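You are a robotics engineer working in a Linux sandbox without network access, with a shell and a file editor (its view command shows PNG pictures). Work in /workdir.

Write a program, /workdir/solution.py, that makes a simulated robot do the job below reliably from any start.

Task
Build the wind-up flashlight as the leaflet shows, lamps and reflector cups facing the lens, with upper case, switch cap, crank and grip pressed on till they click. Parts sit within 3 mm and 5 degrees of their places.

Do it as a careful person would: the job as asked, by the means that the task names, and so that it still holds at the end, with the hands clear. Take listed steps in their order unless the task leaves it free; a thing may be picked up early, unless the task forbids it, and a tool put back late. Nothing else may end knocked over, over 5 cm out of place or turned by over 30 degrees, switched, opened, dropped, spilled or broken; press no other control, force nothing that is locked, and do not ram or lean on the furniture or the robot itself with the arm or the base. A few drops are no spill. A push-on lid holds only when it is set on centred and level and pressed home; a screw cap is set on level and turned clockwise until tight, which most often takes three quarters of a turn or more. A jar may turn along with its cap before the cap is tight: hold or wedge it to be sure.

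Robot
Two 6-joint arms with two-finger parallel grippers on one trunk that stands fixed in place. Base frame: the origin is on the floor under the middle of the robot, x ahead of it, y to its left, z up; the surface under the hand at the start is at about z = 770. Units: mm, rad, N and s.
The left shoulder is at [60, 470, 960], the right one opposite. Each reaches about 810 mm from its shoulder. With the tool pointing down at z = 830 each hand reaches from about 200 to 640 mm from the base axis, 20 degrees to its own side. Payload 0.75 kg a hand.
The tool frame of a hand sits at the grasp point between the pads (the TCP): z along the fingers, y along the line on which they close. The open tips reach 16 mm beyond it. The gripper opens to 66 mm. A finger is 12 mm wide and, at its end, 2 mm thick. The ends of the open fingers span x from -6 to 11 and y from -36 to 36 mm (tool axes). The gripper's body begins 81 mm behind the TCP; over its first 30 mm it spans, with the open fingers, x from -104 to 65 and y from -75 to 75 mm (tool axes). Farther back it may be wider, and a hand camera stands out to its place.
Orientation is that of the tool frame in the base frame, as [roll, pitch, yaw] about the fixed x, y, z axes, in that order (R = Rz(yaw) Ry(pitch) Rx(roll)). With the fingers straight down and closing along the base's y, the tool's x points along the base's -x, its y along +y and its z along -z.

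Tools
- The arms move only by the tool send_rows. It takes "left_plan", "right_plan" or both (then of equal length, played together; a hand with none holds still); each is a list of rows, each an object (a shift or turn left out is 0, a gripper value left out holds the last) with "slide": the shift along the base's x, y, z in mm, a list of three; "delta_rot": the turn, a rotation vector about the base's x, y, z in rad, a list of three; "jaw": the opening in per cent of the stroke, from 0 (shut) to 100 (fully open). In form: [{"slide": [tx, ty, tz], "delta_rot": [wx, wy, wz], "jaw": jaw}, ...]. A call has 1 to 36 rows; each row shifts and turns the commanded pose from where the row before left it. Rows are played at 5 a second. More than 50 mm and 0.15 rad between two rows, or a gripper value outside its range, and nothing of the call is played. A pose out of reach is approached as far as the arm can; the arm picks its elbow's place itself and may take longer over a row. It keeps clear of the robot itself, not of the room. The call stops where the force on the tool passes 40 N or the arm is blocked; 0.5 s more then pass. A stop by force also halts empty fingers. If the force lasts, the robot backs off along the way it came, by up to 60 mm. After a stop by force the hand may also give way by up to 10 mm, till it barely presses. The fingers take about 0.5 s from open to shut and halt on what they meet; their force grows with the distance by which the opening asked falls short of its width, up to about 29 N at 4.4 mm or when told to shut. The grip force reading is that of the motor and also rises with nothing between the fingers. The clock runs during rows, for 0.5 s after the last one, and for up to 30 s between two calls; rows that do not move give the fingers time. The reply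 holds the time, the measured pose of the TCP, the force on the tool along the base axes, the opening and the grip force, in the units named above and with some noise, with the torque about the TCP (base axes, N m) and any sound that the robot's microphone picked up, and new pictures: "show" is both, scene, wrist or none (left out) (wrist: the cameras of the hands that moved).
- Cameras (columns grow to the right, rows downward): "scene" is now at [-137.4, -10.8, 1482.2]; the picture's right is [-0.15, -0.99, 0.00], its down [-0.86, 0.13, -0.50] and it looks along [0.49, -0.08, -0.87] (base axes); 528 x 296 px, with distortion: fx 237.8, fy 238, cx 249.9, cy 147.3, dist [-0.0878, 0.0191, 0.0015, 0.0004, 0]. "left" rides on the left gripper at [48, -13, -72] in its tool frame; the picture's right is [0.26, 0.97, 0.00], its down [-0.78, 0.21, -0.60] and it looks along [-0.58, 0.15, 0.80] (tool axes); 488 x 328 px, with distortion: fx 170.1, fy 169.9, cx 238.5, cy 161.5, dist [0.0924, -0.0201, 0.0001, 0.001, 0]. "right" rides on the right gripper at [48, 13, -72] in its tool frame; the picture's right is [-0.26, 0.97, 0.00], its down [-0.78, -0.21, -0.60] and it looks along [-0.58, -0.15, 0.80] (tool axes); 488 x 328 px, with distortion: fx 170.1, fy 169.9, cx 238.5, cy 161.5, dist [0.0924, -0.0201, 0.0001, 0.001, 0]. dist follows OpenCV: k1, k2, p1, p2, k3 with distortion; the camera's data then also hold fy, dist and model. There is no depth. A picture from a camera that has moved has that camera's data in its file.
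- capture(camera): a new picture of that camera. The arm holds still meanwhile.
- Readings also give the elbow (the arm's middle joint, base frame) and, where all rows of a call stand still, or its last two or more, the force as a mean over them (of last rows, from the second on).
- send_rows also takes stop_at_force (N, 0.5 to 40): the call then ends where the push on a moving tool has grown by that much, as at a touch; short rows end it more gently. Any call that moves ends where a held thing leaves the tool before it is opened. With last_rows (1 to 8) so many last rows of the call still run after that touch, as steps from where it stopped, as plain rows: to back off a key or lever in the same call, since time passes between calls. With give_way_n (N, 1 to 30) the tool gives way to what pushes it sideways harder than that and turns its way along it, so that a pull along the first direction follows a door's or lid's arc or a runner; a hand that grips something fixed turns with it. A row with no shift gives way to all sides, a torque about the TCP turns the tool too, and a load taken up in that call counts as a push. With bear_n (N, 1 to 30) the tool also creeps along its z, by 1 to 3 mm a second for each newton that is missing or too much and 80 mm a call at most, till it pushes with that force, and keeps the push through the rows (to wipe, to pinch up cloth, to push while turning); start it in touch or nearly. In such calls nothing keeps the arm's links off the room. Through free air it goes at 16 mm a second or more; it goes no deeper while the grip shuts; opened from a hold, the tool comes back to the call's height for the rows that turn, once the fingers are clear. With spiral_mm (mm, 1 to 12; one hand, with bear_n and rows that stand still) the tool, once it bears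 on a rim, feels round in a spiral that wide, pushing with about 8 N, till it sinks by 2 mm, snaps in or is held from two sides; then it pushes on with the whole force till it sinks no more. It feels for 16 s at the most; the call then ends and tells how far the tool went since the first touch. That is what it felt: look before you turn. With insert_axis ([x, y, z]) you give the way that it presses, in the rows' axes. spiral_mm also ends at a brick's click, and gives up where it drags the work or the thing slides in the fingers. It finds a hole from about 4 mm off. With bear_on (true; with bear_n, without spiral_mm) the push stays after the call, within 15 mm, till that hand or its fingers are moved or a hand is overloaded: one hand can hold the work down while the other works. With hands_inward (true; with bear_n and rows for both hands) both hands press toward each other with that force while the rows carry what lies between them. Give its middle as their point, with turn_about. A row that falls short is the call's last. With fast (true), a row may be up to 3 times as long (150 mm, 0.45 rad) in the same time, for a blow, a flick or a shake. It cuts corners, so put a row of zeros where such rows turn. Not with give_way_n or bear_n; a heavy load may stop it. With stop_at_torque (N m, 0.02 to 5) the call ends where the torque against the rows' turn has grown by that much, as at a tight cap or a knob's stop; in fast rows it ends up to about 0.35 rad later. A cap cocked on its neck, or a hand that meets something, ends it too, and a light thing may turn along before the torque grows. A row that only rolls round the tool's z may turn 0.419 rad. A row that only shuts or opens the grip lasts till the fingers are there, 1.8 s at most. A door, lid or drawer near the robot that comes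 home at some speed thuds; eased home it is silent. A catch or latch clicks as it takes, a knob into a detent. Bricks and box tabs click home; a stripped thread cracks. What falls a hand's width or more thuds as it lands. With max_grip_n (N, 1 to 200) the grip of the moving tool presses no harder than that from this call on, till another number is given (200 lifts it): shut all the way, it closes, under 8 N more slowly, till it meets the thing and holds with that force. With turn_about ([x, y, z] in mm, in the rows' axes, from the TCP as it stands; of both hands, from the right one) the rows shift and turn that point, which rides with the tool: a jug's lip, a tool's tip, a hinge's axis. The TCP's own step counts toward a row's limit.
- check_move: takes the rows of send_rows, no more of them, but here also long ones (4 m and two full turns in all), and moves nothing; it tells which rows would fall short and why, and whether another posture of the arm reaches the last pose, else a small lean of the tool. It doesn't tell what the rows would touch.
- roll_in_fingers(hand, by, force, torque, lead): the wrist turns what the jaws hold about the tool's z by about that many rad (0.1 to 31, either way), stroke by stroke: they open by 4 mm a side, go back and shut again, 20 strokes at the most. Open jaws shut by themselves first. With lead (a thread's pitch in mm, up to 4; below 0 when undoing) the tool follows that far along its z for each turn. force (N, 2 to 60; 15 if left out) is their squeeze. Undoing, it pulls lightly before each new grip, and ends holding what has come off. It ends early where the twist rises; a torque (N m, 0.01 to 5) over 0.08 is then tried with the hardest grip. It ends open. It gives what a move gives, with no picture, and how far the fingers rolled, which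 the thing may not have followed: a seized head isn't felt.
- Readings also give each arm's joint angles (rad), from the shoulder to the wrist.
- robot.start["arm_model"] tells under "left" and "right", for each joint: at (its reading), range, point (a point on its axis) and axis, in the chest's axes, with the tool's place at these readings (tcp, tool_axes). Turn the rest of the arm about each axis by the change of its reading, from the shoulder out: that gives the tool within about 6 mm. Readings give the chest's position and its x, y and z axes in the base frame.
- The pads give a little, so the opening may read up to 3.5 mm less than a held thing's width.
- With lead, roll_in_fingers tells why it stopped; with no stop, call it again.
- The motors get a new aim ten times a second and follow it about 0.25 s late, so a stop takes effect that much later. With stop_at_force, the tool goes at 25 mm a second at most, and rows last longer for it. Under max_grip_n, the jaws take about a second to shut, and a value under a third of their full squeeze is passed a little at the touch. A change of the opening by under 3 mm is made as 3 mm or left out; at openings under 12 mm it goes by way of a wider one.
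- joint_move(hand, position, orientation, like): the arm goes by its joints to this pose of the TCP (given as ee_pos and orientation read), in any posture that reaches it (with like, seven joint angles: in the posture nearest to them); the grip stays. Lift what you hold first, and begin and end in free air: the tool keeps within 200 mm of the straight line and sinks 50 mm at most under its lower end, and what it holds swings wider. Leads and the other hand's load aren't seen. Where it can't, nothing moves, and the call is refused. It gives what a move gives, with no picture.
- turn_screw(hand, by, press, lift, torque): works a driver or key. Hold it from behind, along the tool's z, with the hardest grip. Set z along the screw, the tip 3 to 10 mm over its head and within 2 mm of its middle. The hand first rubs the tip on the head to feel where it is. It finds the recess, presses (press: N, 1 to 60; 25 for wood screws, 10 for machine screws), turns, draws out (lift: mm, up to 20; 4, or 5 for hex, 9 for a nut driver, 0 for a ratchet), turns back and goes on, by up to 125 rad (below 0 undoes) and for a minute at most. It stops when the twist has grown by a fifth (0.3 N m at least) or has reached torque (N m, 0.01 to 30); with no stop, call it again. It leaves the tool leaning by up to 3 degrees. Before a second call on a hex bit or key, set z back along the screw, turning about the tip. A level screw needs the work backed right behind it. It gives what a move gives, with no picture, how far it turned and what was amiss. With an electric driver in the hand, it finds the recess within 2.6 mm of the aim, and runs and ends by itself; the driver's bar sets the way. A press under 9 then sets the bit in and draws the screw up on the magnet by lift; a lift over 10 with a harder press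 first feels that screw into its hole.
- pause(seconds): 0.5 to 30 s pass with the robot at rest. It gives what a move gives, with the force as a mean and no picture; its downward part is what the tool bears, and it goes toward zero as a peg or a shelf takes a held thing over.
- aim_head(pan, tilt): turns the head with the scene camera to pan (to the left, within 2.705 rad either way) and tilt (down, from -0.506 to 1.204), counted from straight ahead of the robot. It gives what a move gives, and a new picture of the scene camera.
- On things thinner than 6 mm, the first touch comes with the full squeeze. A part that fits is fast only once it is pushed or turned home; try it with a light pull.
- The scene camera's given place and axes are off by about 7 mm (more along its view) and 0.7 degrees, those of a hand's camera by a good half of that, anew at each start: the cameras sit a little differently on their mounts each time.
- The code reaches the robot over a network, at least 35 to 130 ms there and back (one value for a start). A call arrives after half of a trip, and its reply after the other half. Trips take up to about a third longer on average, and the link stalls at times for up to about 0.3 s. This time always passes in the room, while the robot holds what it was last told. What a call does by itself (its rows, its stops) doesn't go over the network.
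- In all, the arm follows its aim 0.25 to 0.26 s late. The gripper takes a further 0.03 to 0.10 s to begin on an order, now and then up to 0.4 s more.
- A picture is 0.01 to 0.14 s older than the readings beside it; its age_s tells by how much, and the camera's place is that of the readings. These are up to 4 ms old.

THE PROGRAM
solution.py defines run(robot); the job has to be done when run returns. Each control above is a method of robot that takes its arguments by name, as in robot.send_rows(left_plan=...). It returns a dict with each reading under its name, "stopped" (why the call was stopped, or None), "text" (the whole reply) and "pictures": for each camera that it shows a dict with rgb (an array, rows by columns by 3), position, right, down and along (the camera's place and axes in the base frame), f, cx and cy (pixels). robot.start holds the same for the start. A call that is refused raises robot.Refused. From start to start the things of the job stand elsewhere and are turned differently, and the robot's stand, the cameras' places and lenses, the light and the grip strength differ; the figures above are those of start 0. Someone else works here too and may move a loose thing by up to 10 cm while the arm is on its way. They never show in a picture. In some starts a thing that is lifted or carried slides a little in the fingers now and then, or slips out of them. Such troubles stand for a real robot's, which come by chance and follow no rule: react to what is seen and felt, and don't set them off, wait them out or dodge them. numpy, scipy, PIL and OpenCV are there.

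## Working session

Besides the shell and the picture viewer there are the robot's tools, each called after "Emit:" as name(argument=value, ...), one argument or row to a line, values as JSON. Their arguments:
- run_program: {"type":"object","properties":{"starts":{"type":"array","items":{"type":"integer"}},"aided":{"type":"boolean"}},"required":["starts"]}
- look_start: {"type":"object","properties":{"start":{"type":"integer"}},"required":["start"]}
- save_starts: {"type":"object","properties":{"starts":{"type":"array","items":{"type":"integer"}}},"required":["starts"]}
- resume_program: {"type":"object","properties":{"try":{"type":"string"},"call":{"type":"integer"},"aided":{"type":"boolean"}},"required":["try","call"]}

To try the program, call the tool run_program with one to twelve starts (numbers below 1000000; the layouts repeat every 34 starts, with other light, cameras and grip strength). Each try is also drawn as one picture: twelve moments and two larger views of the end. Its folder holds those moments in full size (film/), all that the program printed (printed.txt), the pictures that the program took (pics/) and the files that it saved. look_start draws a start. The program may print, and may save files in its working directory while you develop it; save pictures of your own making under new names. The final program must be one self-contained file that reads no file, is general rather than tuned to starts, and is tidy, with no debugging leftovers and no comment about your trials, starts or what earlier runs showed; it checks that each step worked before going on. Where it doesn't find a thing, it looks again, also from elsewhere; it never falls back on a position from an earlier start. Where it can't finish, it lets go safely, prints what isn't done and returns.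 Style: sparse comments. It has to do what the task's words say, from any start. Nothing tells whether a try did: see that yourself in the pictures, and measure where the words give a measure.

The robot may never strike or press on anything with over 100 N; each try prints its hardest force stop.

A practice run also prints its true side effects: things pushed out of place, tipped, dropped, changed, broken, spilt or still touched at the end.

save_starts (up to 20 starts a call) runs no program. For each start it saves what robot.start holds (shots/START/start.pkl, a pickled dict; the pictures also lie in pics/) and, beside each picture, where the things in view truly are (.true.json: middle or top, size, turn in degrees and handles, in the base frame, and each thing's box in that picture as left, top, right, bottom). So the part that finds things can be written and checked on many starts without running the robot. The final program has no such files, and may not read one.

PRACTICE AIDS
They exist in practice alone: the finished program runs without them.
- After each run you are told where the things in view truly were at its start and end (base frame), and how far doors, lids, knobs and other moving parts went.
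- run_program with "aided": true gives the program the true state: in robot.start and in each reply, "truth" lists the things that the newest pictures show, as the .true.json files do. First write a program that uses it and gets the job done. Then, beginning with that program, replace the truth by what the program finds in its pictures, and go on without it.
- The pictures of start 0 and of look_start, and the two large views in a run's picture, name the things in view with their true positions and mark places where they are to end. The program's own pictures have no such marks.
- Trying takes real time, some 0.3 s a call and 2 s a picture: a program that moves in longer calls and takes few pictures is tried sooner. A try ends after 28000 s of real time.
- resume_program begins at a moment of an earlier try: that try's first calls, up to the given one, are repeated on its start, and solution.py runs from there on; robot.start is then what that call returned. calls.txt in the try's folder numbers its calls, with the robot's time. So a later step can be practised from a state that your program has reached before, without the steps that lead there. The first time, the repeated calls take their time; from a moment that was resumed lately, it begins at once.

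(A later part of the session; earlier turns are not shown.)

```bash
cd /workdir; cat src/i_job.py
```

```text
# ---------------------------------------------------------------- keeping track of the bench

class Missing(Exception):
    """Something that cannot be found; the job ends."""


class Part:
    def __init__(self, name, kind, host=None, place=(0, 0, 0)):
        self.name, self.kind, self.host, self.place = name, kind, host, shift(*place)
        self.pose, self.built, self.snapped = None, False, False
        self.dislike = np.zeros((2, len(kind.grasps)))

    @property
    def centre(self):
        return apply(self.pose, self.kind.middle)

    @property
    def seat(self):
        T = self.host.pose @ self.place
        return shift(*T[:3, 3]) if self.host.kind.spins else T

    def misplacement(self):
        """How far the part is beside its seat and above it, and by how many degrees it is turned."""
        D = inv(self.seat) @ self.pose @ self.kind.turns
        off, axes = apply(D[0], self.kind.middle) - self.kind.middle, [2] if self.kind.spins else [0, 1, 2]
        return norm(off[:2]), off[2], np.arccos(np.clip(D[:, axes, axes].min(1).max(), -1, 1)) / DEG

    def sits(self):
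        beside, above, turned = self.misplacement()
        return np.hypot(beside, above) < 2.3 and turned < 5

    def is_engaged(self):
        beside, above, turned = self.misplacement()
        return beside < 5 and above < self.kind.entry - 1 and turned < 16

    def is_on_case(self):
        return self.pose is not None and (np.abs(self.centre[:2]) < [78, 30]).all()


def kit():
    """The parts by name, as far as the leaflet and the fixtures tell where they are."""
    parts = {'lower case': Part('lower case', LOWER_CASE)}
    for name, kind, host, place in STEPS:
        parts[name] = Part(name, kind, parts[host], place)
    for name, x in zip(('lower case', 'lamp board', 'lens'), (0, *HOLDERS)):
        parts[name].pose = shift(x)
    return parts


# Where each arm looks on its side of the bench, and from which direction.
SURVEY = [(30, -30, (0, -0.5, 1)), (20, 0, (0.7, 0, 1)), (60, 0, (-0.4, -0.5, 1)), (60, -130, (0.3, 0.3, 1)),
          (200, -130, (0, -0.3, 1)), (310, -110, (-0.3, 0, 1)), (290, 20, (0, -0.4, 1)), (230, 65, (-0.2, -0.3, 1)),
          (150, 30, (0.4, -0.3, 1))]


class Workshop:
    """The robot at its bench: it keeps track of the arms, the cameras and the parts."""

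    def __init__(self, robot):
        self.robot, self.kit = robot, kit()
        self.arms = [Arm(robot, name) for name in ('left', 'right')]
        self.parts = [self.kit[step[0]] for step in STEPS]
        self.active, self.views, self.random = None, [], np.random.default_rng(0)

    def bodies(self, *but):
        return [(p.kind.shape, p.pose) for p in self.parts if p.pose is not None and p not in but]

    def scenery(self, *but):
        return [(FIXTURES if self.kit['lower case'] in but else BENCH, I4), (TABLE_TOP, I4)] + self.bodies(*but)

    def terrain(self, *but):
        return Terrain([(BENCH, I4)] + self.bodies(*but))

    def go(self, arm, T, jaw, terrain, load=np.zeros((0, 3)), spare=0):
        points = np.vstack([finger_points(max(arm.width, jaw or 0))[::7], BODY, load])
        for _ in range(2):
            arm.travel(T, lambda S: terrain.lift(shift(z=-spare) @ S, points) if terrain else 0, jaw)
            if norm(gap(T, arm.pose) * [1, 1, 1, 200, 200, 200]) < 30:
                return
        raise Trouble(f'the {arm.name} arm does not get there')

    def park(self, arm):
        T = arm.calibration.room @ frame(DOWN, (300, -430 * arm.side, 1000))
        self.go(arm, T, 66, self.terrain() if arm.calibration.room is not I4 else None)

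    def use(self, arm):
        if self.active not in (None, arm):
            self.park(self.active)
        self.active = arm

    def find_bench(self):
        for arm in self.arms:
            self.park(arm)
        for pan, tilt in (0, 1.0), (0, 0.85), (0.25, 0.95), (-0.25, 0.95):
            bench = bench_in(self.robot.aim_head(pan=pan, tilt=tilt)['pictures']['scene'])
            if bench is not None:
                for arm in self.arms:
                    arm.calibration.room = inv(bench)
                return
        raise Missing('the lower case was not found')

    def place_view(self, arm, shot, tries=2, learn=True, held=()):
        """The view of a shot, placed by the bench that it shows, and how well that fits; it also calibrates the arm."""
        origin = np.zeros(3)
        T, doubt = arm.calibration.expect(shot[1], origin)
        view = arm.view(*shot)
        view.bodies += [(shape, inv(arm.mount) @ H) for shape, H in held]
        fit = hunt([view], BENCH, I4, np.linalg.inv(doubt), self.scenery()[1:], tries)
        if fit.score > 0.15:
            view.pose = inv(fit.T) @ view.pose
            if learn:
                arm.calibration.learn(shot[1], origin, inv(fit.T) @ T, np.linalg.inv(fit.info))
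        return view, fit.score

    def look(self, arm, held=(), free=True):
        return self.place_view(arm, arm.shot(free), held=held)[0]

    def survey_shots(self, arm, vary=0.0):
        self.use(arm)
        terrain, shots, mirror = self.terrain(), [], np.array([arm.side, 1, 1])
        for x, y, wish in SURVEY:
            target, wish = np.array([[x, y, 0], wish]) * mirror + self.random.normal(size=(2, 3)) * [[20, 20, 0], [0.3, 0.3, 0]] * vary
            T = lookout(arm, terrain, target, 205, wish, 60)[0]
            if T is not None:
                with suppress(Trouble):
                    self.go(arm, T, 66, terrain, spare=45)
                    shots.append(arm.shot())
        return shots

    def calibrate(self, arm):
        """Surveys the arm's side of the bench and learns the arm's errors from it; returns the views."""
        blank = arm.calibration
        for vary in 0, 1, 1:
            shots, results = self.survey_shots(arm, vary), []
            arm.find_fingers(shots)
            for first in range(3):
                arm.calibration = deepcopy(blank)
                order = shots[first:3] + shots[:first] + shots[3:]
                scores = [self.place_view(arm, shot, (32, 12, 8, 4)[min(k, 3)])[1] for k, shot in enumerate(order)]
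                results.append((np.mean(scores[:4]), arm.calibration))
                if results[-1][0] > 0.36:
                    break
            score, arm.calibration = max(results, key=lambda r: r[0])
            if score > 0.2:
                return [self.place_view(arm, shot, learn=False)[0] for shot in shots]
            arm.calibration = blank
        raise Missing(f'the {arm.name} camera does not find the bench')

    def survey(self):
        return [self.place_view(arm, shot)[0] for arm in self.arms for shot in self.survey_shots(arm, 1)]

    def take_stock(self, views):
        """Checks where the loose parts are thought to be, and looks for those that are not there."""
        loose = [self.kit[name] for name in EASIEST_TO_TELL if not self.kit[name].built]
        for part in loose:
            nearest = [] if part.pose is None else nearest_views(views, part.centre, 3)
            if nearest and self.fit(part, nearest, 2, 3).support < 0.55 * part.kind.plain:
                part.pose = None
        for part in loose:
            if part.pose is None:
                fit = find(part.kind, views, self.bodies())
                part.pose = fit and fit.T

    def close_views(self, centre, bearings=(0, 100, -100, 180, 50, -50), distance=140):
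        """Three views of a place from different sides."""
        terrain, views, eyes = self.terrain(), [], []
        first = self.active if abs(centre[0]) < 80 else self.arms[int(centre[0] > 0)]
        for arm in sorted(self.arms, key=lambda arm: arm is not first):
            home = unit((apply(arm.calibration.room, shoulder(arm.side)) - centre) * [1, 1, 0])
            for bearing in bearings:
                T = lookout(arm, terrain, centre, distance, rot(EZ * bearing * DEG) @ home * 0.75 + EZ, 25)[0]
                if T is None or any(norm((T @ arm.mount)[:3, 3] - eye) < 40 for eye in eyes):
                    continue
                self.use(arm)
                eyes.append((T @ arm.mount)[:3, 3])
                with suppress(Trouble):
                    self.go(arm, T, 66, terrain)
                    views.append(self.look(arm))
                if len(views) == 3:
                    break
            if len(views) > 1:
                self.views = views
                return views
        raise Trouble('the place cannot be seen')

    def fit(self, part, views, mm, degrees, tries=1):
        """A fit of a part near where it is thought to be."""
        info = about(spread(mm, degrees), part.pose[:3, :3] @ part.kind.middle)
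        return hunt(views, part.kind.shape, part.pose, info, self.scenery(part), tries)

    def refit_host(self, part, views):
        """The lower case is loose in its jig, and what is on it has play."""
        host = part.host
        tilt = 25 / host.kind.radius * (1 + (host.kind is CRANK))
        fit = hunt(views, host.kind.shape, host.pose, spread([0.6, 0.6, 0.25], [tilt, tilt, 2 * tilt]), self.scenery(host))
        if fit.support > 0.4 * host.kind.plain:
            host.pose = fit.T

    def track(self, part, views):
        """Fits a part that is on the case; whether it shows."""
        self.refit_host(part, views)
        fits = [self.fit(part, views, [0.8, 0.8, 1.5], 2.5, 2), self.fit(part, views, [3, 3, 4], 10, 16)]
        best = fits[fits[1].support > 1.15 * fits[0].support]
        if best.support > 0.5 * part.kind.plain:
            part.pose = best.T
        return best.support > 0.5 * part.kind.plain

    def inspect(self, part, centre, leniency=1.0):
        """Looks at a place from near by; whether the part rests there."""
        kind, views = part.kind, self.close_views(centre)
        rivals = [p for p in self.parts if not p.built and p.pose is not None and norm(p.centre - centre) < 12]
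        others = self.scenery(part, *rivals)
        fit = locate(kind, views, centre, others, 4)
        if part.pose is not None:
            fit = max(fit, polish(kind, views, self.fit(part, views, [2, 2, 1], 3), others, 3), key=merit)
        if fit.support < leniency * kind.plain or intrudes(kind, fit.T, self.bodies(*(p for p in self.parts if not p.built))):
            return False
        if kind.wrong is not None:
            fit, margin = right_way_round(kind, views, fit.T, others)
            if margin < 1.15:
                views = views + self.close_views(apply(fit.T, kind.middle), (50, -50, 140, -140, 0), 112)
                fit = right_way_round(kind, views, fit.T, others)[0]
        for rival in rivals:
            rival.pose = None
        part.pose = fit.T
        return True

    def seek(self, part):
        """Finds a part, looking ever more widely; someone may have moved it."""
        if part.is_on_case() and self.track(part, self.close_views(part.centre)):
            return
        if part.pose is not None:
            if self.inspect(part, part.centre):
                return
            part.pose = None
            fit = find(part.kind, self.views, self.bodies())
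            if fit and self.inspect(part, apply(fit.T, part.kind.middle)):
                return
        for leniency in 1.0, 0.85, 0.75:
            views, tried = self.survey(), []
            self.take_stock(views)
            spots = [] if part.pose is None else [part.centre]
            spots += candidates(part.kind, views, self.bodies(part))[:3]
            spots += candidates(part.kind, views, self.bodies(*(p for p in self.parts if not p.built)))[:4]
            del views
            for spot in spots:
                if all(norm(spot - other) > 12 for other in tried):
                    tried.append(spot)
                    if self.inspect(part, spot, leniency):
                        return
                    part.pose = None
        raise Missing(f'the {part.name} was not found')


# ---------------------------------------------------------------- handling the parts

class Builder(Workshop):
    """held: the part in the active hand, its pose there and the width by which it is held."""
    held = None

    def hover(self, arm, T, tolerance=0.9):
        """Goes straight to a pose and sees to it that the tool is turned as asked."""
        arm.line(T)
        for _ in range(3):
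            if norm(gap(T, arm.pose)[3:]) > tolerance * DEG:
                arm.line(T)

    def check_hold(self, arm):
        part, _, width = self.held
        if not max(0.7, width - 4.5) < arm.width < width + 2.2:
            raise Trouble(f'the {part.name} is not in the fingers as it should be')

    def grasp(self, arm, part, G, width):
        """Brings the fingers round a part by sight and shuts them."""
        kind = part.kind
        overlap = np.clip(apply(part.pose, kind.shape.points)[:, 2].max() - apply(part.pose @ G, PAD)[2], 4, 12)
        self.use(arm)
        self.go(arm, shift(z=overlap + 24) @ part.pose @ G, np.clip(width + PICK_PLAY, 10, 66), self.terrain())
        for mm in 0.8, 0.4:
            fit = self.fit(part, [self.look(arm)], [mm, mm, 0.3], [1, 1, 0.5 + mm])
            if fit.count > 25 and fit.support < 0.35 * kind.plain:
                raise Trouble(f'the {part.name} is no longer there')
            part.pose = fit.T
            if mm > 0.5:
                self.hover(arm, shift(z=overlap + 7) @ part.pose @ G)
        goal = apply(part.pose @ G, PAD)
        arm.settle(PAD, goal + EZ * (overlap + 1), 0.8, 3)
        if arm.lower(PAD, goal, 0.8) > 2.5:
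            raise Trouble('the fingers are blocked')
        arm.settle(PAD, goal, 0.45, 4)
        miss = gap(inv(arm.pose) @ part.pose @ G @ shift(*PAD), shift(*PAD))
        arm.grip(0)
        self.held = part, nudge(shift(*PAD), miss * [1, 0, 1, 0, 1, 0]) @ shift(*-PAD) @ inv(G), width
        self.check_hold(arm)

    def in_hand(self, arm, host=False, free=True):
        """Looks how the part sits in the fingers, and with host where its seat is; returns how far it has slid."""
        part, H, width = self.held
        self.check_hold(arm)
        view = self.look(arm, [(part.kind.shape, H)], free)
        tool, rider = arm.pose, view.bodies.pop()
        view.pose = tool @ arm.mount

        def fit(mm, degrees, tries):
            info = about(spread(mm, degrees, tool[:3, :3]), tool[:3, :3] @ (PAD - H[:3, 3]))
            return hunt([view], part.kind.shape, tool @ H, info, self.scenery(part), tries)

        still, slid = fit([0.5, 0.25, 0.4], [0.7, 1.7, 0.7], 1), fit([3, 0.4, 3], [1.5, 10, 3], 16)
        now = inv(tool) @ (slid if slid.support > 1.3 * still.support + 0.02 else still).T
        self.held = part, now, width
        if host:
            view.bodies.append((rider[0], inv(arm.mount) @ now))
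            self.refit_host(part, [view])
        return np.abs(apply(now, part.kind.shape.points) - apply(H, part.kind.shape.points)).max()

    def carry(self, arm, T, options, height, play, host=False):
        """Brings the held part to a height over the pose T, or over a better one of options if it slides in the fingers."""
        part, H, width = self.held
        terrain = self.terrain()
        self.go(arm, shift(z=height + 12) @ T @ inv(H), None, terrain, apply(H, part.kind.shape.points[::5]))
        for looks in range(5):
            before = part.seat if host else I4
            slid = self.in_hand(arm, host)
            H, moved = self.held[1], (part.seat if host else I4) @ inv(before)
            T, options = moved @ T, [(moved @ S, cost) for S, cost in options]
            if slid < 1.5 and looks:
                return T
            if slid > 2:
                T = best_place(arm, part.kind, H, options, terrain, width + play)
                if T is None:
                    break
                self.go(arm, shift(z=height + 12) @ T @ inv(H), None, terrain, apply(H, part.kind.shape.points[::5]))
            self.hover(arm, shift(z=height) @ T @ inv(H), 0.6)
        raise Trouble(f'the {part.name} has slid in the fingers')

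    def let_go(self, arm, play):
        part, H, width = self.held
        if arm.width > 0.7:
            part.pose = arm.pose @ H
        arm.grip(min(max(width, arm.width) + play + 0.5, 66))
        self.held = None
        arm.lead_to(np.zeros(6))
        arm.rise(18)

    def put_down(self, arm, T):
        T = self.carry(arm, T, [(shift(z=z) @ T, z) for z in (0, 2, 4)], 9, PICK_PLAY)
        arm.lower(PAD, apply(T @ inv(self.held[1]), PAD), -0.3)
        self.let_go(arm, PICK_PLAY)

    def insert(self, arm, T):
        """Sets the held part into its seat, feeling for it if it is caught, and pushes it home."""
        part = self.held[0]
        kind = part.kind
        rise = apply(T, kind.middle)[2] - apply(part.seat, kind.middle)[2]
        T = self.carry(arm, T, seats(part), kind.entry + 8 - rise, SEAT_PLAY, True)
        rise = apply(T, kind.middle)[2] - apply(part.seat, kind.middle)[2]
        goal = apply(part.seat, EZ * kind.entry) - EZ * kind.entry
        point = apply(self.held[1] @ inv(T), part.seat[:3, 3] + EZ * rise)
        caught, depth, snaps = max(kind.entry - 2 - kind.give, rise + 1), rise - 0.7 * kind.give, arm.snaps
        arm.settle(point, goal + EZ * (kind.entry + 2.2), 0.3, 8)
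        height = arm.lower(point, goal, depth)
        if height > caught:
            arm.feel_round()
            height = arm.lower(point, goal, depth)
        self.check_hold(arm)
        if height > caught:
            raise Trouble(f'the {part.name} does not find its seat')
        if arm.snaps == snaps and (kind.clicks or height > rise + 1):
            arm.push(point, 31 if kind.clicks else 6, goal[2] + rise - 2.5 - 2 * kind.give if kind.clicks else goal[2] + rise + 0.5)
        part.snapped = kind.clicks and arm.snaps > snaps
        self.let_go(arm, SEAT_PLAY)
        part.pose = shift(z=-rise) @ T

    def press(self, part):
        """Presses a part home with the shut fingertips."""
        kind, terrain = part.kind, self.terrain()
        top = apply(part.pose, kind.top) if kind.clicks else part.centre + kind.top - kind.middle
        poses = LOOKOUTS.copy()
        poses[:, :3, 3] = top + EZ * 3 - poses[:, :3, :3] @ PAD
        choices = [cheapest(poses, strain(arm, poses) + (arm is not self.active), lambda T: terrain.crowding(T, 0)) for arm in self.arms]
        arm, (T, _) = min(zip(self.arms, choices), key=lambda choice: choice[1][1])
        if T is None:
            raise Trouble(f'there is no room to press the {part.name}')
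        self.use(arm)
        self.go(arm, shift(z=20) @ T, 0, terrain)
        self.look(arm)
        self.hover(arm, shift(z=7) @ T)
        self.look(arm)
        tips = PAD + np.array([[-4.85, 0, 0], [4.85, 0, 0]])
        lowness = np.exp(-(tips - PAD) @ T[2, :3] / 0.7)
        point, snaps = lowness @ tips / lowness.sum(), arm.snaps
        arm.settle(point, top + EZ * 3)
        arm.lower(point, top, -kind.entry)
        arm.push(point, 33 if kind.clicks else 6, top[2] - kind.entry - 2 * kind.give)
        part.snapped = kind.clicks and arm.snaps > snaps
        arm.rise(15)

    def move(self, part, goals):
        """Makes one move of a part toward one of goals; None stands for its seat."""
        move = plan(self.arms, part, goals or seats(part), self.terrain(part))
        if move is None:
            return False
        k, grasp, part.pose, T, last = move
        arm, width = self.arms[k], part.kind.widths[grasp]
        lift = part.kind.entry + 5 if part.is_on_case() else 12
        part.dislike[k, grasp] += 1.0
        part.dislike[k, part.kind.widths == width] += 0.4
        self.grasp(arm, part, part.kind.grasps[grasp], width)
        part.pose = None
        arm.rise(max(lift, 12))
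        self.check_hold(arm)
        if last and not goals:
            self.insert(arm, T)
        else:
            self.put_down(arm, T)
        return True

    def make_room(self, part):
        """Takes away the loose part that lies nearest to one that cannot be reached."""
        near = [p for p in self.parts if not p.built and p is not part and p.pose is not None]
        for other in sorted(near, key=lambda p: norm(p.centre - part.centre) - p.kind.radius)[:2]:
            self.seek(other)
            if self.move(other, resting_places(other.kind, self.terrain())):
                return
        raise Trouble(f'the {part.name} cannot be grasped')

    def free_hand(self):
        """After a mishap: lifts the hand clear and puts down what it still holds."""
        arm = self.active
        if self.held is None:
            return
        part, H, width = self.held
        arm.grip(0)
        if part.pose is not None or arm.width < 0.7:
            pose, under = part.pose, apply(arm.pose, PAD) * [1, 1, 0]
            self.let_go(arm, SEAT_PLAY if part.is_on_case() else PICK_PLAY)
            part.pose = set_down(part.kind, np.eye(3), under) if pose is None else pose
            return
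        arm.lead_to(np.zeros(6))
        arm.rise(12)
        terrain, R = self.terrain(), (arm.pose @ H)[:3, :3]
        hanging = [(shift(z=z) @ set_down(part.kind, R, spot), 6 + z / 2) for spot in terrain.free_spots(20) for z in (0, 4, 10, 18)]
        T = best_place(arm, part.kind, H, resting_places(part.kind, terrain) + hanging, terrain, arm.width + PICK_PLAY)
        if T is None:
            raise Trouble(f'there is no room to put the {part.name} down')
        self.go(arm, shift(z=15) @ T @ inv(H), None, terrain, apply(H, part.kind.shape.points[::5]))
        arm.lower(PAD, apply(T @ inv(H), PAD), -0.3)
        self.let_go(arm, PICK_PLAY)

    def build(self, part):
        """Goes on with a part until it is seen in its seat, or has clicked."""
        part.built, pressed = False, False
        for _ in range(16):
            try:
                self.free_hand()
                if part.snapped:
                    self.track(part, self.close_views(part.centre))
                else:
                    self.seek(part)
                part.built = part.snapped if part.kind.clicks else part.sits()
                if part.built:
                    return
                pressed = part.is_engaged() and not pressed
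                if pressed:
                    self.press(part)
                elif not self.move(part, None):
                    self.make_room(part)
            except Trouble as trouble:
                print(f'{part.name}: {trouble}')
        raise Missing(f'the {part.name} does not go into its place')

    def review(self):
        """Before the case is closed: builds anew what has come out of its seat."""
        inner = [p for p in self.parts if p.built]
        for x in -30, 50:
            views = self.close_views(np.array([x, 0, 20.0]))
            for part in inner:
                if abs(part.centre[0] - x) < 40 and self.track(part, views) and not part.sits():
                    part.built = False
        for part in inner:
            if not part.built:
                self.build(part)

    def turn_crank(self, angles):
        crank, grip = self.kit['crank'], self.kit['grip']
        k, grasp, path = plan_stroke(self.arms, crank, angles, self.terrain(crank, grip))
        arm = self.arms[k]
        crank.dislike[k, grasp] += 0.5
        self.grasp(arm, crank, crank.kind.grasps[grasp], crank.kind.widths[grasp])
        self.in_hand(arm, free=False)
        H = self.held[1]
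        for piece in np.array_split(path, len(path) // 3):
            poses = [shift(z=-0.7) @ T @ inv(H) for T in piece]
            arm.follow([arm.calibration.joints(S) for a, b in zip([arm.pose] + poses, poses) for S in straight(a, b) or [b]], free=False)
            arm.step(H[:3, 3], piece[-1][:3, 3] - 0.5 * EZ, free=False)
            crank.pose = arm.pose @ H
            grip.pose = grip.seat
        self.let_go(arm, PICK_PLAY)

    def rest_crank(self):
        """The crank tips its gear over by more than is allowed, unless it is wound on until the switch cap bears it."""
        crank, grip = self.kit['crank'], self.kit['grip']
        for _ in range(8):
            try:
                self.free_hand()
                views = self.close_views(crank.centre)
                crank.pose = hunt(views, crank.kind.shape, crank.pose, spread(1, [3, 3, 5]), self.scenery(crank, grip), 8).T
                grip.pose = grip.seat
                left = wrap(heading(self.kit['upper case'].pose) + np.pi - heading(crank.pose))
                if abs(left) < 5 * DEG:
                    return
                self.turn_crank([left] + [left - 2 * np.pi * np.sign(left)] * int(abs(left) > 2.6))
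            except Trouble as trouble:
                print(f'crank: {trouble}')
        raise Missing('the crank does not rest on the switch cap')

    def work(self):
        self.find_bench()
        self.take_stock(sum((self.calibrate(arm) for arm in self.arms), []))
        for part in self.parts:
            if part.kind is UPPER_CASE:
                self.review()
            self.build(part)
        self.rest_crank()

    def withdraw(self):
        for _ in range(2):
            with suppress(Trouble):
                self.free_hand()
        for _ in range(2):
            with suppress(Trouble):
                if self.active:
                    self.park(self.active)
                return


def run(robot):
    builder = Builder(robot)
    try:
        builder.work()
        print('The flashlight is built.')
    except (Trouble, Missing) as trouble:
        print(f'Stopped: {trouble}. Not mounted:', ', '.join(p.name for p in builder.parts if not p.built) or 'nothing')
    finally:
        builder.withdraw()
```

```bash
cd /workdir; cat src/g_plan.py src/h_search.py
```

```text
# ---------------------------------------------------------------- room to move

def ground(X):
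    on_mat = (X[..., 0] > MAT_X[0]) & (X[..., 0] < MAT_X[1]) & (X[..., 1] > MAT_Y[0]) & (X[..., 1] < MAT_Y[1])
    return np.where(on_mat, 0.0, -MAT_THICK)


def corners_of(piece):
    if 'corners' in piece:
        return piece['corners']
    a = np.arange(24) * np.pi / 12
    ring = np.c_[np.cos(a), np.sin(a), 0 * a] * piece['radius']
    return np.vstack([ring + EZ * piece['half'], ring - EZ * piece['half']]) @ piece['axes'].T + piece['centre']


class Terrain:
    """The height of whatever stands on the bench, as seen from above, widened by several margins."""
    CORNER, SIZE, MARGINS = np.array([-560, -360]), (1120, 660), np.array([0, 1, 2, 3, 5, 8, 13, 20])

    def __init__(self, bodies):
        y, x = np.mgrid[:self.SIZE[1], :self.SIZE[0]] + self.CORNER[::-1, None, None]
        leaflet = np.where(x < 130, 80 + np.clip(x + 100, 0, 200) / 25, 150)
        height = np.float32(np.maximum((y - leaflet) / 0.7, 0) - MAT_THICK)
        for X in (apply(T, corners_of(piece)) for shape, T in bodies + KEEP_OUT for piece in shape.pieces):
            low = np.clip(np.floor(X[:, :2].min(0)).astype(int) - self.CORNER, 0, None)
            patch = height[low[1]:low[1] + int(np.ptp(X[:, 1])) + 2, low[0]:low[0] + int(np.ptp(X[:, 0])) + 2]
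            cells = np.dstack(np.mgrid[:patch.shape[0], :patch.shape[1]][::-1]) + low + self.CORNER
            hull = cv2.convexHull(X[:, :2].astype(np.float32))[:, 0]
            inward = (np.roll(hull, -1, 0) - hull) @ [[0, 1], [-1, 0]]
            covered = (cells @ inward.T >= (hull * inward).sum(1)).all(-1)
            patch[covered] = np.maximum(patch[covered], X[:, 2].max())
        self.heights = np.stack([cv2.dilate(height, cv2.getStructuringElement(cv2.MORPH_ELLIPSE if r < 10 else cv2.MORPH_RECT, (2 * r + 1,) * 2))
                                 for r in self.MARGINS], -1)

    def at(self, X):
        i = np.clip(np.rint(X[..., :2] - self.CORNER), 0, np.subtract(self.SIZE, 1)).astype(int)
        return self.heights[i[..., 1], i[..., 0]]

    def clearance(self, poses, points):
        """For each pose, the least distance of the points from the terrain; below 0 inside it."""
        result = []
        for T in np.array_split(poses.astype(np.float32), len(poses) // 300 + 1):
            X = points.astype(np.float32) @ T[:, :3, :3].transpose(0, 2, 1) + T[:, None, :3, 3]
            result.append(np.minimum((X[..., 2:] - self.at(X)).min(1), self.MARGINS + 0.5).max(1))
        return np.concatenate(result)

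    def crowding(self, poses, width):
        """A cost for how near the fingers and the gripper come to anything."""
        tips, body = self.clearance(poses, finger_points(width)), self.clearance(poses, BODY)
        cost = (np.maximum(3 - tips, 0) / 1.5) ** 2 + (np.maximum(18 - body, 0) / 8) ** 2
        return np.where((tips > 0.4) & (body > 6), cost, np.inf)

    def lift(self, T, points):
        """How far a pose must rise to pass well over everything, parts that were moved unseen too."""
        X = apply(T, points)
        return max(0.0, (np.maximum(self.at(X)[:, -1], 28) + 16 - X[:, 2]).max())

    def free_spots(self, radius, count=9):
        """Places on the mat with the most room round them, well apart."""
        y, x = np.mgrid[:self.SIZE[1], :self.SIZE[0]] + self.CORNER[::-1, None, None]
        on_mat = cv2.distanceTransform((ground(np.dstack([x, y])) == 0).astype(np.uint8), cv2.DIST_L2, 3)
        room = np.minimum(cv2.distanceTransform((self.heights[..., 0] < 0.1).astype(np.uint8), cv2.DIST_L2, 3), on_mat + 15)
        spots = []
        while len(spots) < count and room.max() > radius:
            j, i = np.unravel_index(room.argmax(), room.shape)
            spots.append(self.CORNER + (i, j))
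            cv2.circle(room, (int(i), int(j)), 55, 0, -1)
        return spots


def deck_room(poses):
    """How far the hand, taken as a few balls, is from the robot's own deck, for tool poses in the base frame."""
    balls = np.array([[0, 45, -87, 52], [0, -45, -87, 52], [-130, 0, -94, 10], [62, 0, -96, 20], [0, 0, -187, 60], [3, 0, -30, 71]])
    out, up = (poses[..., k, :3] @ balls[:, :3].T + poses[..., k, 3:] - edge for k, edge in ((0, 160), (2, 827)))
    return (np.hypot(np.maximum(out, 0), np.maximum(up, 0)) - balls[:, 3]).min(-1)


def strain(arm, poses):
    """A cost for tool poses: lean, stretch, nearness to the deck and to the joints' limits; infinite out of reach."""
    q, far = arm.calibration.rough_joints(poses)
    lean = np.arccos(np.clip(-poses[..., 2, 2], -1, 1))
    spare = np.minimum(q - LOWEST, HIGHEST - q).min(-1)
    cost = (lean / 0.65) ** 2 + (np.maximum(far - 570, 0) / 16) ** 2 + 0.4 * q[..., 3] ** 2 + 0.03 * q[..., 5] ** 2
    cost += (np.maximum(0.6 - q[..., 4], 0) / 0.25) ** 2 + (np.maximum(0.25 - spare, 0) / 0.15) ** 2
    room = deck_room(inv(arm.calibration.room) @ poses)
    cost += (np.maximum(25 - room, 0) / 7) ** 2 + (np.maximum(0.07 - spare, 0) / 0.015) ** 2
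    return np.where((far < 598) & (far > 220) & (room > 6) & (spare > 0.01) & (q[..., 4] > 0.22) & (lean < 1.2), cost, np.inf)


def tool_turns(leans):
    """Tool orientations with every heading, leaning all ways by the given degrees."""
    around = np.arange(24) * np.pi / 12
    tilts = [np.eye(3)] + [rot(lean * DEG * np.array([np.cos(a), np.sin(a), 0])) for lean in leans for a in around[::2]]
    return np.array([frame(tilt @ rot(EZ * a) @ DOWN) for tilt in tilts for a in around])


LOOKOUTS = tool_turns((12, 24, 36, 48))


def cheapest(poses, cost, extra, batch=60):
    """The pose of least cost, where the dear extra cost is reckoned only as far as needed."""
    order = np.argsort(cost)
    best, total = None, np.inf
    for k in range(0, len(order), batch):
        some = order[k:k + batch]
        if cost[some[0]] >= total:
            break
        sums = cost[some] + extra(poses[some])
        if sums.min() < total:
            best, total = poses[some[sums.argmin()]], sums.min()
    return best, total


def lookout(arm, terrain, target, distance, wish, spare=20.0):
    """A tool pose from which the open hand's camera sees the target from about the wished direction."""
    poses, costs = [], []
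    for aside in 16, 4, -8:
        ray = arm.mount[:3, :3] @ rot(EX * aside * DEG) @ EZ
        ray = unit(ray * [1, 0, 1] - arm.mount[1, 3] / distance * EY)
        for far in 1, 1.2:
            T = LOOKOUTS.copy()
            T[:, :3, 3] = target - T[:, :3, :3] @ (arm.mount[:3, 3] + distance * far * ray)
            off = np.arccos(np.clip(-T[:, :3, :3] @ ray @ unit(wish), -1, 1))
            way = np.abs(arm.calibration.rough_joints(T)[0] - arm.q).max(1)
            poses.append(T)
            costs.append(0.5 * strain(arm, T) + (off / 0.3) ** 2 + 0.2 * way + 4 * (far - 1))
    points = np.vstack([finger_points(66)[::9], BODY])
    lower = shift(z=15 - spare)
    return cheapest(np.vstack(poses), np.concatenate(costs), lambda T: np.where(terrain.clearance(lower @ T, points) > 14, 0, np.inf))


# ---------------------------------------------------------------- planning grasps

PICK_PLAY, SEAT_PLAY, REGRASP = 6.0, 2.5, 3.0


class Stop:
    """A place for a part, with what it costs each arm to hold it there by each grasp.

    options: pairs of a pose that will do and its cost; play: how far the fingers open there."""

    def __init__(self, arms, kind, options, play):
        self.kind, self.play, self.checked = kind, play, False
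        self.places = np.vstack([T @ kind.turns for T, _ in options])
        extra = np.repeat([cost for _, cost in options], len(kind.turns))
        z, y = (self.places[:, 2, :3] @ kind.grasps[:, :3, k].T for k in (2, 1))
        self.turn, self.grasp = np.nonzero((z < -0.36) & (np.abs(y) < 0.4))
        poses = self.poses()
        corners = np.array([[65, 0, -70], [-104, 0, -108], [5.3, 0, 16], [-4.4, 0, 16]])
        low = poses[:, 2, :3] @ corners.T + poses[:, 2, 3:] - ground(poses[:, None, :3, 3])
        cost = (poses[:, 2, 1] / 0.15) ** 2 + extra[self.turn] + np.where((low > [0, 0, 0.4, 0.4]).all(1), 0, np.inf)
        self.costs = np.array([strain(arm, poses) + cost for arm in arms])
        self.keep(np.isfinite(self.costs).any(0))

    def poses(self):
        return self.places[self.turn] @ self.kind.grasps[self.grasp]

    def keep(self, mask):
        self.turn, self.grasp, self.costs = self.turn[mask], self.grasp[mask], self.costs[:, mask]
        self.least = np.full((len(self.costs), len(self.kind.grasps)), np.inf)
        for least, cost in zip(self.least, self.costs):
            np.minimum.at(least, self.grasp, cost)

    def check(self, terrain):
        poses, widths = self.poses(), self.kind.widths[self.grasp]
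        for width in set(widths):
            self.costs[:, widths == width] += terrain.crowding(poses[widths == width], min(width + self.play, 66))
        self.keep(np.isfinite(self.costs).any(0))
        self.checked = True

    def best(self, arm, grasp):
        """The part's pose, of all that look alike, in which this arm best holds it by this grasp."""
        return self.places[self.turn[np.where(self.grasp == grasp, self.costs[arm], np.inf).argmin()]]


def steady(kind, T):
    """Whether a part will not tip over, and a large one is the right way up."""
    X = apply(T, kind.shape.points)
    footing = min(cv2.minAreaRect(X[:, :2].astype(np.float32))[1])
    return footing > 0.3 * np.ptp(X[:, 2]) and (T[2, 2] > 0.9 or kind.radius < 50)


def resting_places(kind, terrain):
    """Poses in which a part can be put down on the mat, with their costs."""
    places = []
    for spot in terrain.free_spots(np.sort(kind.size)[1] / 2 + 14):
        for up in kind.ups:
            for R in headings(kind, up, np.pi / 6):
                T = set_down(kind, R, spot)
                X = apply(T, kind.shape.points[::5])
                if ground(X).min() == 0 and terrain.at(X)[:, 5].max() < 0.1 and steady(kind, T):
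                    places.append((T, 0.5 * (kind.spins and abs(up[2]) < 0.9)))
    return places


def seats(part):
    """Where to let a part go, with the costs: one that does not click may slide down the last bit by itself."""
    return [(part.seat, 0)] + [(shift(z=0.55 * part.kind.entry) @ part.seat, 1.5)] * (not part.kind.clicks)


def best_place(arm, kind, H, options, terrain, width):
    """The best of the poses on offer for a part that sits at H in the hand, or None."""
    poses = np.vstack([T @ kind.turns for T, _ in options]) @ inv(H)
    cost = strain(arm, poses) + (poses[:, 2, 1] / 0.15) ** 2 + np.repeat([extra for _, extra in options], len(kind.turns))
    cost += 0.3 * np.abs(arm.calibration.rough_joints(poses)[0] - arm.q).max(1)
    tool = cheapest(poses, cost, lambda T: terrain.crowding(T, width))[0]
    return None if tool is None else tool @ H


def route(stops, terrain, grasp_costs):
    """The cheapest chain of moves from the first stop to the second: its cost and its first move."""
    while True:
        least = np.array([s.least for s in stops]).reshape(len(stops), -1)
        flat = grasp_costs.ravel()
        total, chains = np.where(np.arange(len(stops)) == 0, 0, np.inf), [[] for _ in stops]
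        for _ in range(4):
            holding = total[:, None] + least + flat
            source = holding.argmin(0)
            placed = holding.min(0) + least + REGRASP
            before = list(chains)
            for k in np.flatnonzero(placed.min(1) < total - 1e-6):
                g = placed[k].argmin()
                total[k], chains[k] = placed[k, g], before[source[g]] + [(g, k)]
        fresh = [stops[k] for _, k in chains[1] if not stops[k].checked]
        if not fresh:
            break
        for stop in fresh:
            stop.check(terrain)
    if not chains[1]:
        return np.inf, None
    g, k = chains[1][0]
    arm, grasp = divmod(g, stops[0].least.shape[1])
    return total[1] - REGRASP, (arm, grasp, stops[0].best(arm, grasp), stops[k].best(arm, grasp), k == 1)


def plan(arms, part, goals, terrain):
    """The next move of a part to one of goals, or None: arm, grasp, its pose now and after, and whether that is the goal."""
    stops = [Stop(arms, part.kind, [(part.pose, 0)], PICK_PLAY), Stop(arms, part.kind, goals, SEAT_PLAY)]
    for stop in stops:
        stop.check(terrain)
    costs = part.kind.costs + part.dislike
    cost, move = route(stops, terrain, costs)
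    if cost > REGRASP + 1.5:
        stops += [Stop(arms, part.kind, [place], PICK_PLAY) for place in resting_places(part.kind, terrain)]
        move = route(stops, terrain, costs)[1]
    return move


def plan_stroke(arms, crank, angles, terrain):
    """An arm, a grasp on the hub and the crank's level poses for as much of one of the turns as one grasp allows."""
    kind, options = crank.kind, []
    grasps = np.flatnonzero((kind.widths > 17) & (kind.grasps[:, 2, 2] < -0.5))
    start = frame(rot(EZ * heading(crank.pose)), crank.seat[:3, 3])
    for whole in angles:
        for count in range(1, 2 + int(abs(whole) / 0.7)):
            path = np.array([start @ turn(EZ * a) for a in np.linspace(0, whole / count, 3 + int(abs(whole / count) / 0.2))])
            poses = np.r_[[crank.pose], path][None] @ kind.grasps[grasps, None]
            for k, arm in enumerate(arms):
                jump = np.abs(np.diff(arm.calibration.rough_joints(poses)[0], axis=1)).max((1, 2))
                costs = np.where(jump < 0.7, strain(arm, poses).max(1), np.inf) + (kind.costs + crank.dislike[k])[grasps] + 2 * count
                options += [(cost, k, g, path) for cost, g in zip(costs, grasps) if cost < np.inf]
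    for _, k, g, path in sorted(options, key=lambda option: option[0])[:300]:
        if terrain.crowding(np.r_[[crank.pose], path] @ kind.grasps[g], kind.widths[g] + PICK_PLAY).max() < 2:
            return k, g, path
    raise Trouble('there is no room to turn the crank')


# ---------------------------------------------------------------- finding things

def bench_in(picture):
    """The bench's pose in the base frame from a picture of the head camera, or None."""
    gains = white_balance(picture)
    if gains is None:
        return None
    view, top = View(picture, gains), TABLE_Z + MAT_THICK
    blue = cv2.morphologyEx((view.like(MAT) > 0.4).astype(np.uint8), cv2.MORPH_OPEN, np.ones((3, 3)))
    count, labels, stats, _ = cv2.connectedComponentsWithStats(blue)
    if count < 2:
        return None
    large = 1 + np.flatnonzero(stats[1:, 4] > 0.15 * stats[1:, 4].max())
    hull = cv2.convexHull(np.argwhere(np.isin(labels, large))[:, ::-1])
    orange = (view.like(ORANGE) > 0.4) * cv2.fillConvexPoly(np.zeros_like(blue), hull, 1)
    count, _, stats, centres = cv2.connectedComponentsWithStats(orange)
    middle, size, yaw = cv2.minAreaRect(view.on_plane(hull[:, 0], top)[:, :2].astype(np.float32))
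    if count < 2 or not 400 < max(size) < 700:
        return None
    case = view.on_plane(centres[1 + stats[1:, 4].argmax()], top + 10)[:2]
    yaw = (yaw + 90 * (size[1] > size[0])) * DEG
    if (case - middle) @ [-np.sin(yaw), np.cos(yaw)] < 0:
        yaw += np.pi
    rough = frame(rot(EZ * yaw), (*case, top))
    T = hunt([view], BENCH, rough, spread([12, 12, 6], [0.7, 0.7, 3]), [(TABLE_TOP, rough)], 8).T
    return frame(rot(EZ * heading(T)), (*T[:2, 3], top))


def mat_edge(xy):
    """The distance from a place to the mat's nearest edge, the way out across that edge, and the point on it."""
    inside = np.array([xy[0] - MAT_X[0], MAT_X[1] - xy[0], xy[1] - MAT_Y[0], MAT_Y[1] - xy[1]])
    out = (-EX, EX, -EY, EY)[inside.argmin()]
    return abs(inside.min()), out, xy + out * inside.min()


def set_down(kind, R, xy):
    """The pose in which a part, turned by R and with its middle over xy, touches the ground."""
    T = frame(R, np.r_[xy[:2], 0] - R @ kind.middle)
    X = apply(T, kind.shape.points)
    return shift(z=(ground(X) - X[:, 2]).max()) @ T


def headings(kind, up, step):
    yaws = [0] if kind.spins and abs(up[2]) > 0.99 else np.arange(0, 2 * np.pi - 0.01, step)
    return [rot(EZ * yaw) @ align(up, EZ) for yaw in yaws]


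def lies_flat(kind, T):
    return np.ptp(ground(apply(T, kind.shape.points))) == 0


def rest_info(kind, T):
    """What is known of a resting part beforehand: one that straddles the mat's edge may lean."""
    flat = lies_flat(kind, T)
    return about(spread([6, 6, 0.8 if flat else 3], [1, 1, 12] if flat else [9, 9, 12]), T[:3, :3] @ kind.middle)


def nearest_views(views, point, count):
    """The views that show a point best, from directions that differ."""
    def seen(v):
        uv = v.see(point + np.array([[0, 0, 0], [12, 0, 0], [-12, 0, 0], [0, 12, 0], [0, -12, 0]]))
        return v.shows(uv).all() and not (cast(v.bodies, v.rays(uv))[0] < norm(point - v.pose[:3, 3]) - 15).any()
    left, chosen = [v for v in views if seen(v)], []
    while left and len(chosen) < count:
        def cost(v):
            way = v.pose[:3, 3] - point
            return norm(way) * (1 + sum(np.exp(-angle(way, c.pose[:3, 3] - point) / 0.25) for c in chosen))
        chosen.append(min(left, key=cost))
        left.remove(chosen[-1])
    return chosen


def merit(fit):
    return (fit.support - 0.08) * fit.count ** 0.6


def intrudes(kind, T, others):
    X = apply(T, kind.shape.points[::len(kind.shape.points) // 40])
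    near = [(shape, S) for shape, S in others if shape is BENCH or norm(S[:3, 3] - T[:3, 3]) < 90 + 2 * kind.radius]
    return any(shape.distance(apply(inv(S), X)).min() < -1.4 for shape, S in near if shape is not TABLE_TOP)


def locate(kind, views, centre, others, radius=0.0, keep=8):
    """The best fit of a part that rests somewhere round centre, tried in all its ways of resting."""
    distance, out, edge = mat_edge(centre)
    tilts = [0] + ([12, 24, 36] if kind.spins else [14]) * int(distance < kind.radius + radius)
    guesses = []
    for up in kind.ups:
        for R in headings(kind, up, 2 * np.pi / max(24, int(kind.radius * 1.2))):
            for tilt in tilts if kind.spins and up[2] > 0.99 else tilts[:2]:
                tilted = rot(np.cross(EZ, out) * tilt * DEG) @ R
                places = [centre] if len(tilts) == 1 else [edge + out * kind.radius * k for k in ((0.4,) if tilt else (-1, 1))]
                for T in (set_down(kind, tilted, place) for place in places):
                    guesses.append((0, shift(*(centre - apply(T, kind.middle))[:2]) @ T))
    wide = radius + 5 + 0.35 * kind.radius
    for view, reach, count in zip(views, (wide, 4, 3), (6 * keep, 2 * keep, keep)):
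        slid = []
        for total, T in guesses:
            outline, middle = Outline(view, kind.shape, T), apply(T, kind.middle)
            if len(outline.uv) < 9:
                slid.append((total, T))
                continue
            pixels = reach * view.f / norm(middle - view.pose[:3, 3])
            for score, d in slide(outline, pixels, max(1.2, pixels / 14), 2 if reach == wide else 1):
                S = set_down(kind, T[:3, :3], view.on_plane(view.see(middle) + d, middle[2])) if reach == wide else T
                slid.append((total + score * outline.border.sum() ** 0.3, S))
        slid.sort(key=lambda g: -g[0])
        guesses = list(islice((g for g in slid if reach != wide or not intrudes(kind, g[1], others)), count)) or slid[:count]
    fits = [Fit(views, kind.shape, T, rest_info(kind, T), others, (4, 3, 2, 1.5)) for _, T in guesses[:keep]]
    return polish(kind, views, max(fits, key=merit), others)


def about_middle(kind, T, x):
    return nudge(T @ shift(*kind.middle), x) @ shift(*-kind.middle)


def polish(kind, views, best, others, tries=10):
    """Shakes a fit out of a nearby false minimum."""
    random = np.random.default_rng(0)
    for _ in range(tries):
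        tilt = 0 if lies_flat(kind, best.T) else 0.1
        T = about_middle(kind, best.T, random.normal(size=6) * [1.5, 1.5, 0, tilt, tilt, 3 / kind.radius])
        T = set_down(kind, T[:3, :3], apply(T, kind.middle))
        best = max(best, Fit(views, kind.shape, T, rest_info(kind, T), others, (3, 2, 1.5, 1.5)), key=merit)
    return best


def conviction(fit):
    """A fit's support, weighed by how well the holes and lamps show where it puts them."""
    if not fit.outlines:
        return 1e-6
    marked = np.concatenate([np.isin([o.inner, o.outer], (HOLE, YELLOW)).any(0) for o in fit.outlines])
    return fit.support * (fit.hits[marked].mean() / 0.12 if marked.sum() > 20 else 1) + 1e-6


def right_way_round(kind, views, T, others):
    """The better of the fits of a resting part as it seems to lie and turned round, and how many times better it is."""
    fits = [polish(kind, views, Fit(views, kind.shape, S, rest_info(kind, S), others, (3, 2, 1.5)), others, 4)
            for S in (T, T @ kind.half_turn(kind.wrong))]
    worse, better = sorted(fits, key=conviction)
    return better, conviction(better) / conviction(worse)


class Overview:
    """A level just over the ground as many views show it, and how odd each place of it looks that no known body hides."""
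    STEP = 2.0
    x, y = np.meshgrid(np.arange(-366, 366, STEP), np.arange(-196, 96, STEP))
    CELLS = np.dstack([x, y, ground(np.dstack([x, y]))])

    def __init__(self, views, bodies, height=0.0):
        on_mat = self.CELLS[..., 2] == 0
        tones, weights = map(np.array, zip(*[self.laid_flat(view, bodies, height) for view in views]))
        seen = np.minimum(weights.sum(0) / 0.1, 1)
        weights /= weights.sum(0) + 1e-6
        order = np.argsort(tones, 0)
        below = np.cumsum(np.take_along_axis(np.broadcast_to(weights[..., None], tones.shape), order, 0), 0) < 0.5
        self.tones = np.take_along_axis(np.take_along_axis(tones, order, 0), below[:-1].sum(0)[None], 0)[0]
        colour = self.tones[..., 1:].copy()
        mat, table = np.array(LOOKS[MAT][:2]), np.array(LOOKS[TABLE][:2])
        mixed = colour - table - np.clip((colour - table) @ (mat - table) / norm(mat - table) ** 2, 0, 1.1)[..., None] * (mat - table)
        band = 9 + 2 * int(height / 4)
        border = cv2.morphologyEx(on_mat.astype(np.uint8), cv2.MORPH_GRADIENT, np.ones((band, band))) > 0
        for area, plain in (on_mat, mat), (~on_mat, table):
            colour[area] -= plain + self.blur(np.clip(colour - plain, -0.06, 0.06), 25, (area & ~border) * seen)[area]
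        colour[border] = mixed[border]
        tint = (self.blur(colour, 2, seen) ** 2).sum(-1) / np.where(on_mat | border, 0.12, 0.07) ** 2
        light = tones[..., 0]
        detail = sum(w * np.minimum(np.abs(v - self.blur(v, 4, w > 0)) / 0.25, 1) for v, w in zip(light, weights))
        detail = self.blur(detail, 3, ~border * (self.y > TABLE_EDGE + 7) * seen)
        self.odd = np.clip(tint / (1 + tint) + 2 * np.maximum(detail - 0.15, 0), 0, 1) * seen * (self.y > TABLE_EDGE + 1)

    def blur(self, image, mm, weight):
        weight = np.float32(weight).reshape(weight.shape + (1,) * (image.ndim - 2))
        total, count = (cv2.GaussianBlur(np.float32(a), (0, 0), mm / self.STEP) for a in (image * weight, weight))
        return total / (count.reshape(weight.shape) + 1e-5)

    def laid_flat(self, view, bodies, height):
        free, to_cam = view.inside.astype(np.uint8), inv(view.pose)
        for shape, T in view.bodies + [(shape, to_cam @ T) for shape, T in bodies + [(BENCH, I4)]]:
            for piece in shape.pieces:
                P = apply(T, corners_of(piece))
                if piece['stuff'] != MAT and P[:, 2].min() > 1:
                    cv2.fillConvexPoly(free, cv2.convexHull(np.clip(view.pixel(P), -5000, 5000).astype(np.int32)), 0)
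        X = self.CELLS + height * EZ
        P = apply(to_cam, X)
        uv, far = view.pixel(P).astype(np.float32), np.linalg.norm(P, axis=-1)
        weight = (200 / np.maximum(far, 150)) ** 4 * (view.pose[2, 3] - X[..., 2]) / far * (P[..., 2] > 20)
        weight *= np.where(ground(view.on_plane(uv, 0)) == self.CELLS[..., 2], 1, 0.02 + (height > 0))
        weight *= cv2.remap(cv2.erode(free, np.ones((7, 7))), uv, None, cv2.INTER_NEAREST)
        return cv2.remap(view.tones, uv, None, cv2.INTER_LINEAR), weight.astype(np.float32)

    def blobs(self):
        """Masks of the odd places, with how odd they are at least."""
        blobs, taken = [], np.zeros(self.odd.shape, bool)
        for level in 0.8, 0.55:
            solid = (self.odd > level).astype(np.uint8)
            solid -= cv2.morphologyEx(solid, cv2.MORPH_OPEN, np.ones((1, 65))) * (self.CELLS[..., 2] < 0)
            thick = cv2.morphologyEx(solid, cv2.MORPH_OPEN, cv2.getStructuringElement(cv2.MORPH_ELLIPSE, (5, 5)))
            solid = cv2.morphologyEx(thick, cv2.MORPH_CLOSE, np.ones((7, 7)))
            count, labels = cv2.connectedComponents(solid)
            blobs += [(labels == k, level) for k in range(1, count) if taken[labels == k].mean() < 0.6]
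            taken |= solid > 0
        return blobs

    def spots(self, kind):
        """Odd places, each with a cost for how little its size and colour suit a kind."""
        colour, (small, middle, large) = likeness(self.tones, kind.colour), np.sort(kind.size)
        for mask, level in self.blobs():
            whole, own = self.CELLS[mask], self.CELLS[mask & (colour > 0.3)]
            for cells in [whole] + [own] * (8 < len(own) < 0.6 * len(whole)):
                centre, size, _ = cv2.minAreaRect(np.float32(cells[:, :2]))
                area = len(cells) * self.STEP ** 2
                cost = (np.log((max(size) + self.STEP) / (large + 5)) / 0.35) ** 2
                cost += (np.log(area / np.clip(area, 0.8 * small * large, 1.5 * middle * large + 200)) / 0.5) ** 2
                cost += 10 * (0.8 - level) + 3 * (centre[1] < MAT_Y[0]) + 5 * (centre[1] > 82) + 1.5 * (cells is own)
                yield cost - 2 * np.log(0.03 + colour[mask].sum() / len(cells)), np.r_[centre, whole[:, 2].max() + small / 2]


def candidates(kind, views, bodies):
    """The places where the views may show a part of this kind, the likeliest first."""
    heights = [0] + [30] * (kind.colour in (MIRROR, GLASS))
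    spots = []
    for cost, spot in sorted((s for h in heights for s in Overview(views, bodies, h).spots(kind)), key=lambda s: s[0]):
        if cost < 16 and all(norm(spot - other) > 10 for other in spots):
            spots.append(spot)
    return spots


def find(kind, views, bodies):
    """The best fit of a kind among its likeliest places, or None."""
    best, worth = None, 0.9 * kind.plain
    for rank, spot in enumerate(candidates(kind, views, bodies)[:4]):
        nearest = nearest_views(views, spot, 3)
        if nearest and worth < 1.4 * kind.plain:
            fit = locate(kind, nearest, spot, [(BENCH, I4), (TABLE_TOP, I4)] + bodies, 12)
            if fit.support * 0.9 ** rank > worth and not intrudes(kind, fit.T, bodies):
                best, worth = fit, fit.support * 0.9 ** rank
    return best
```

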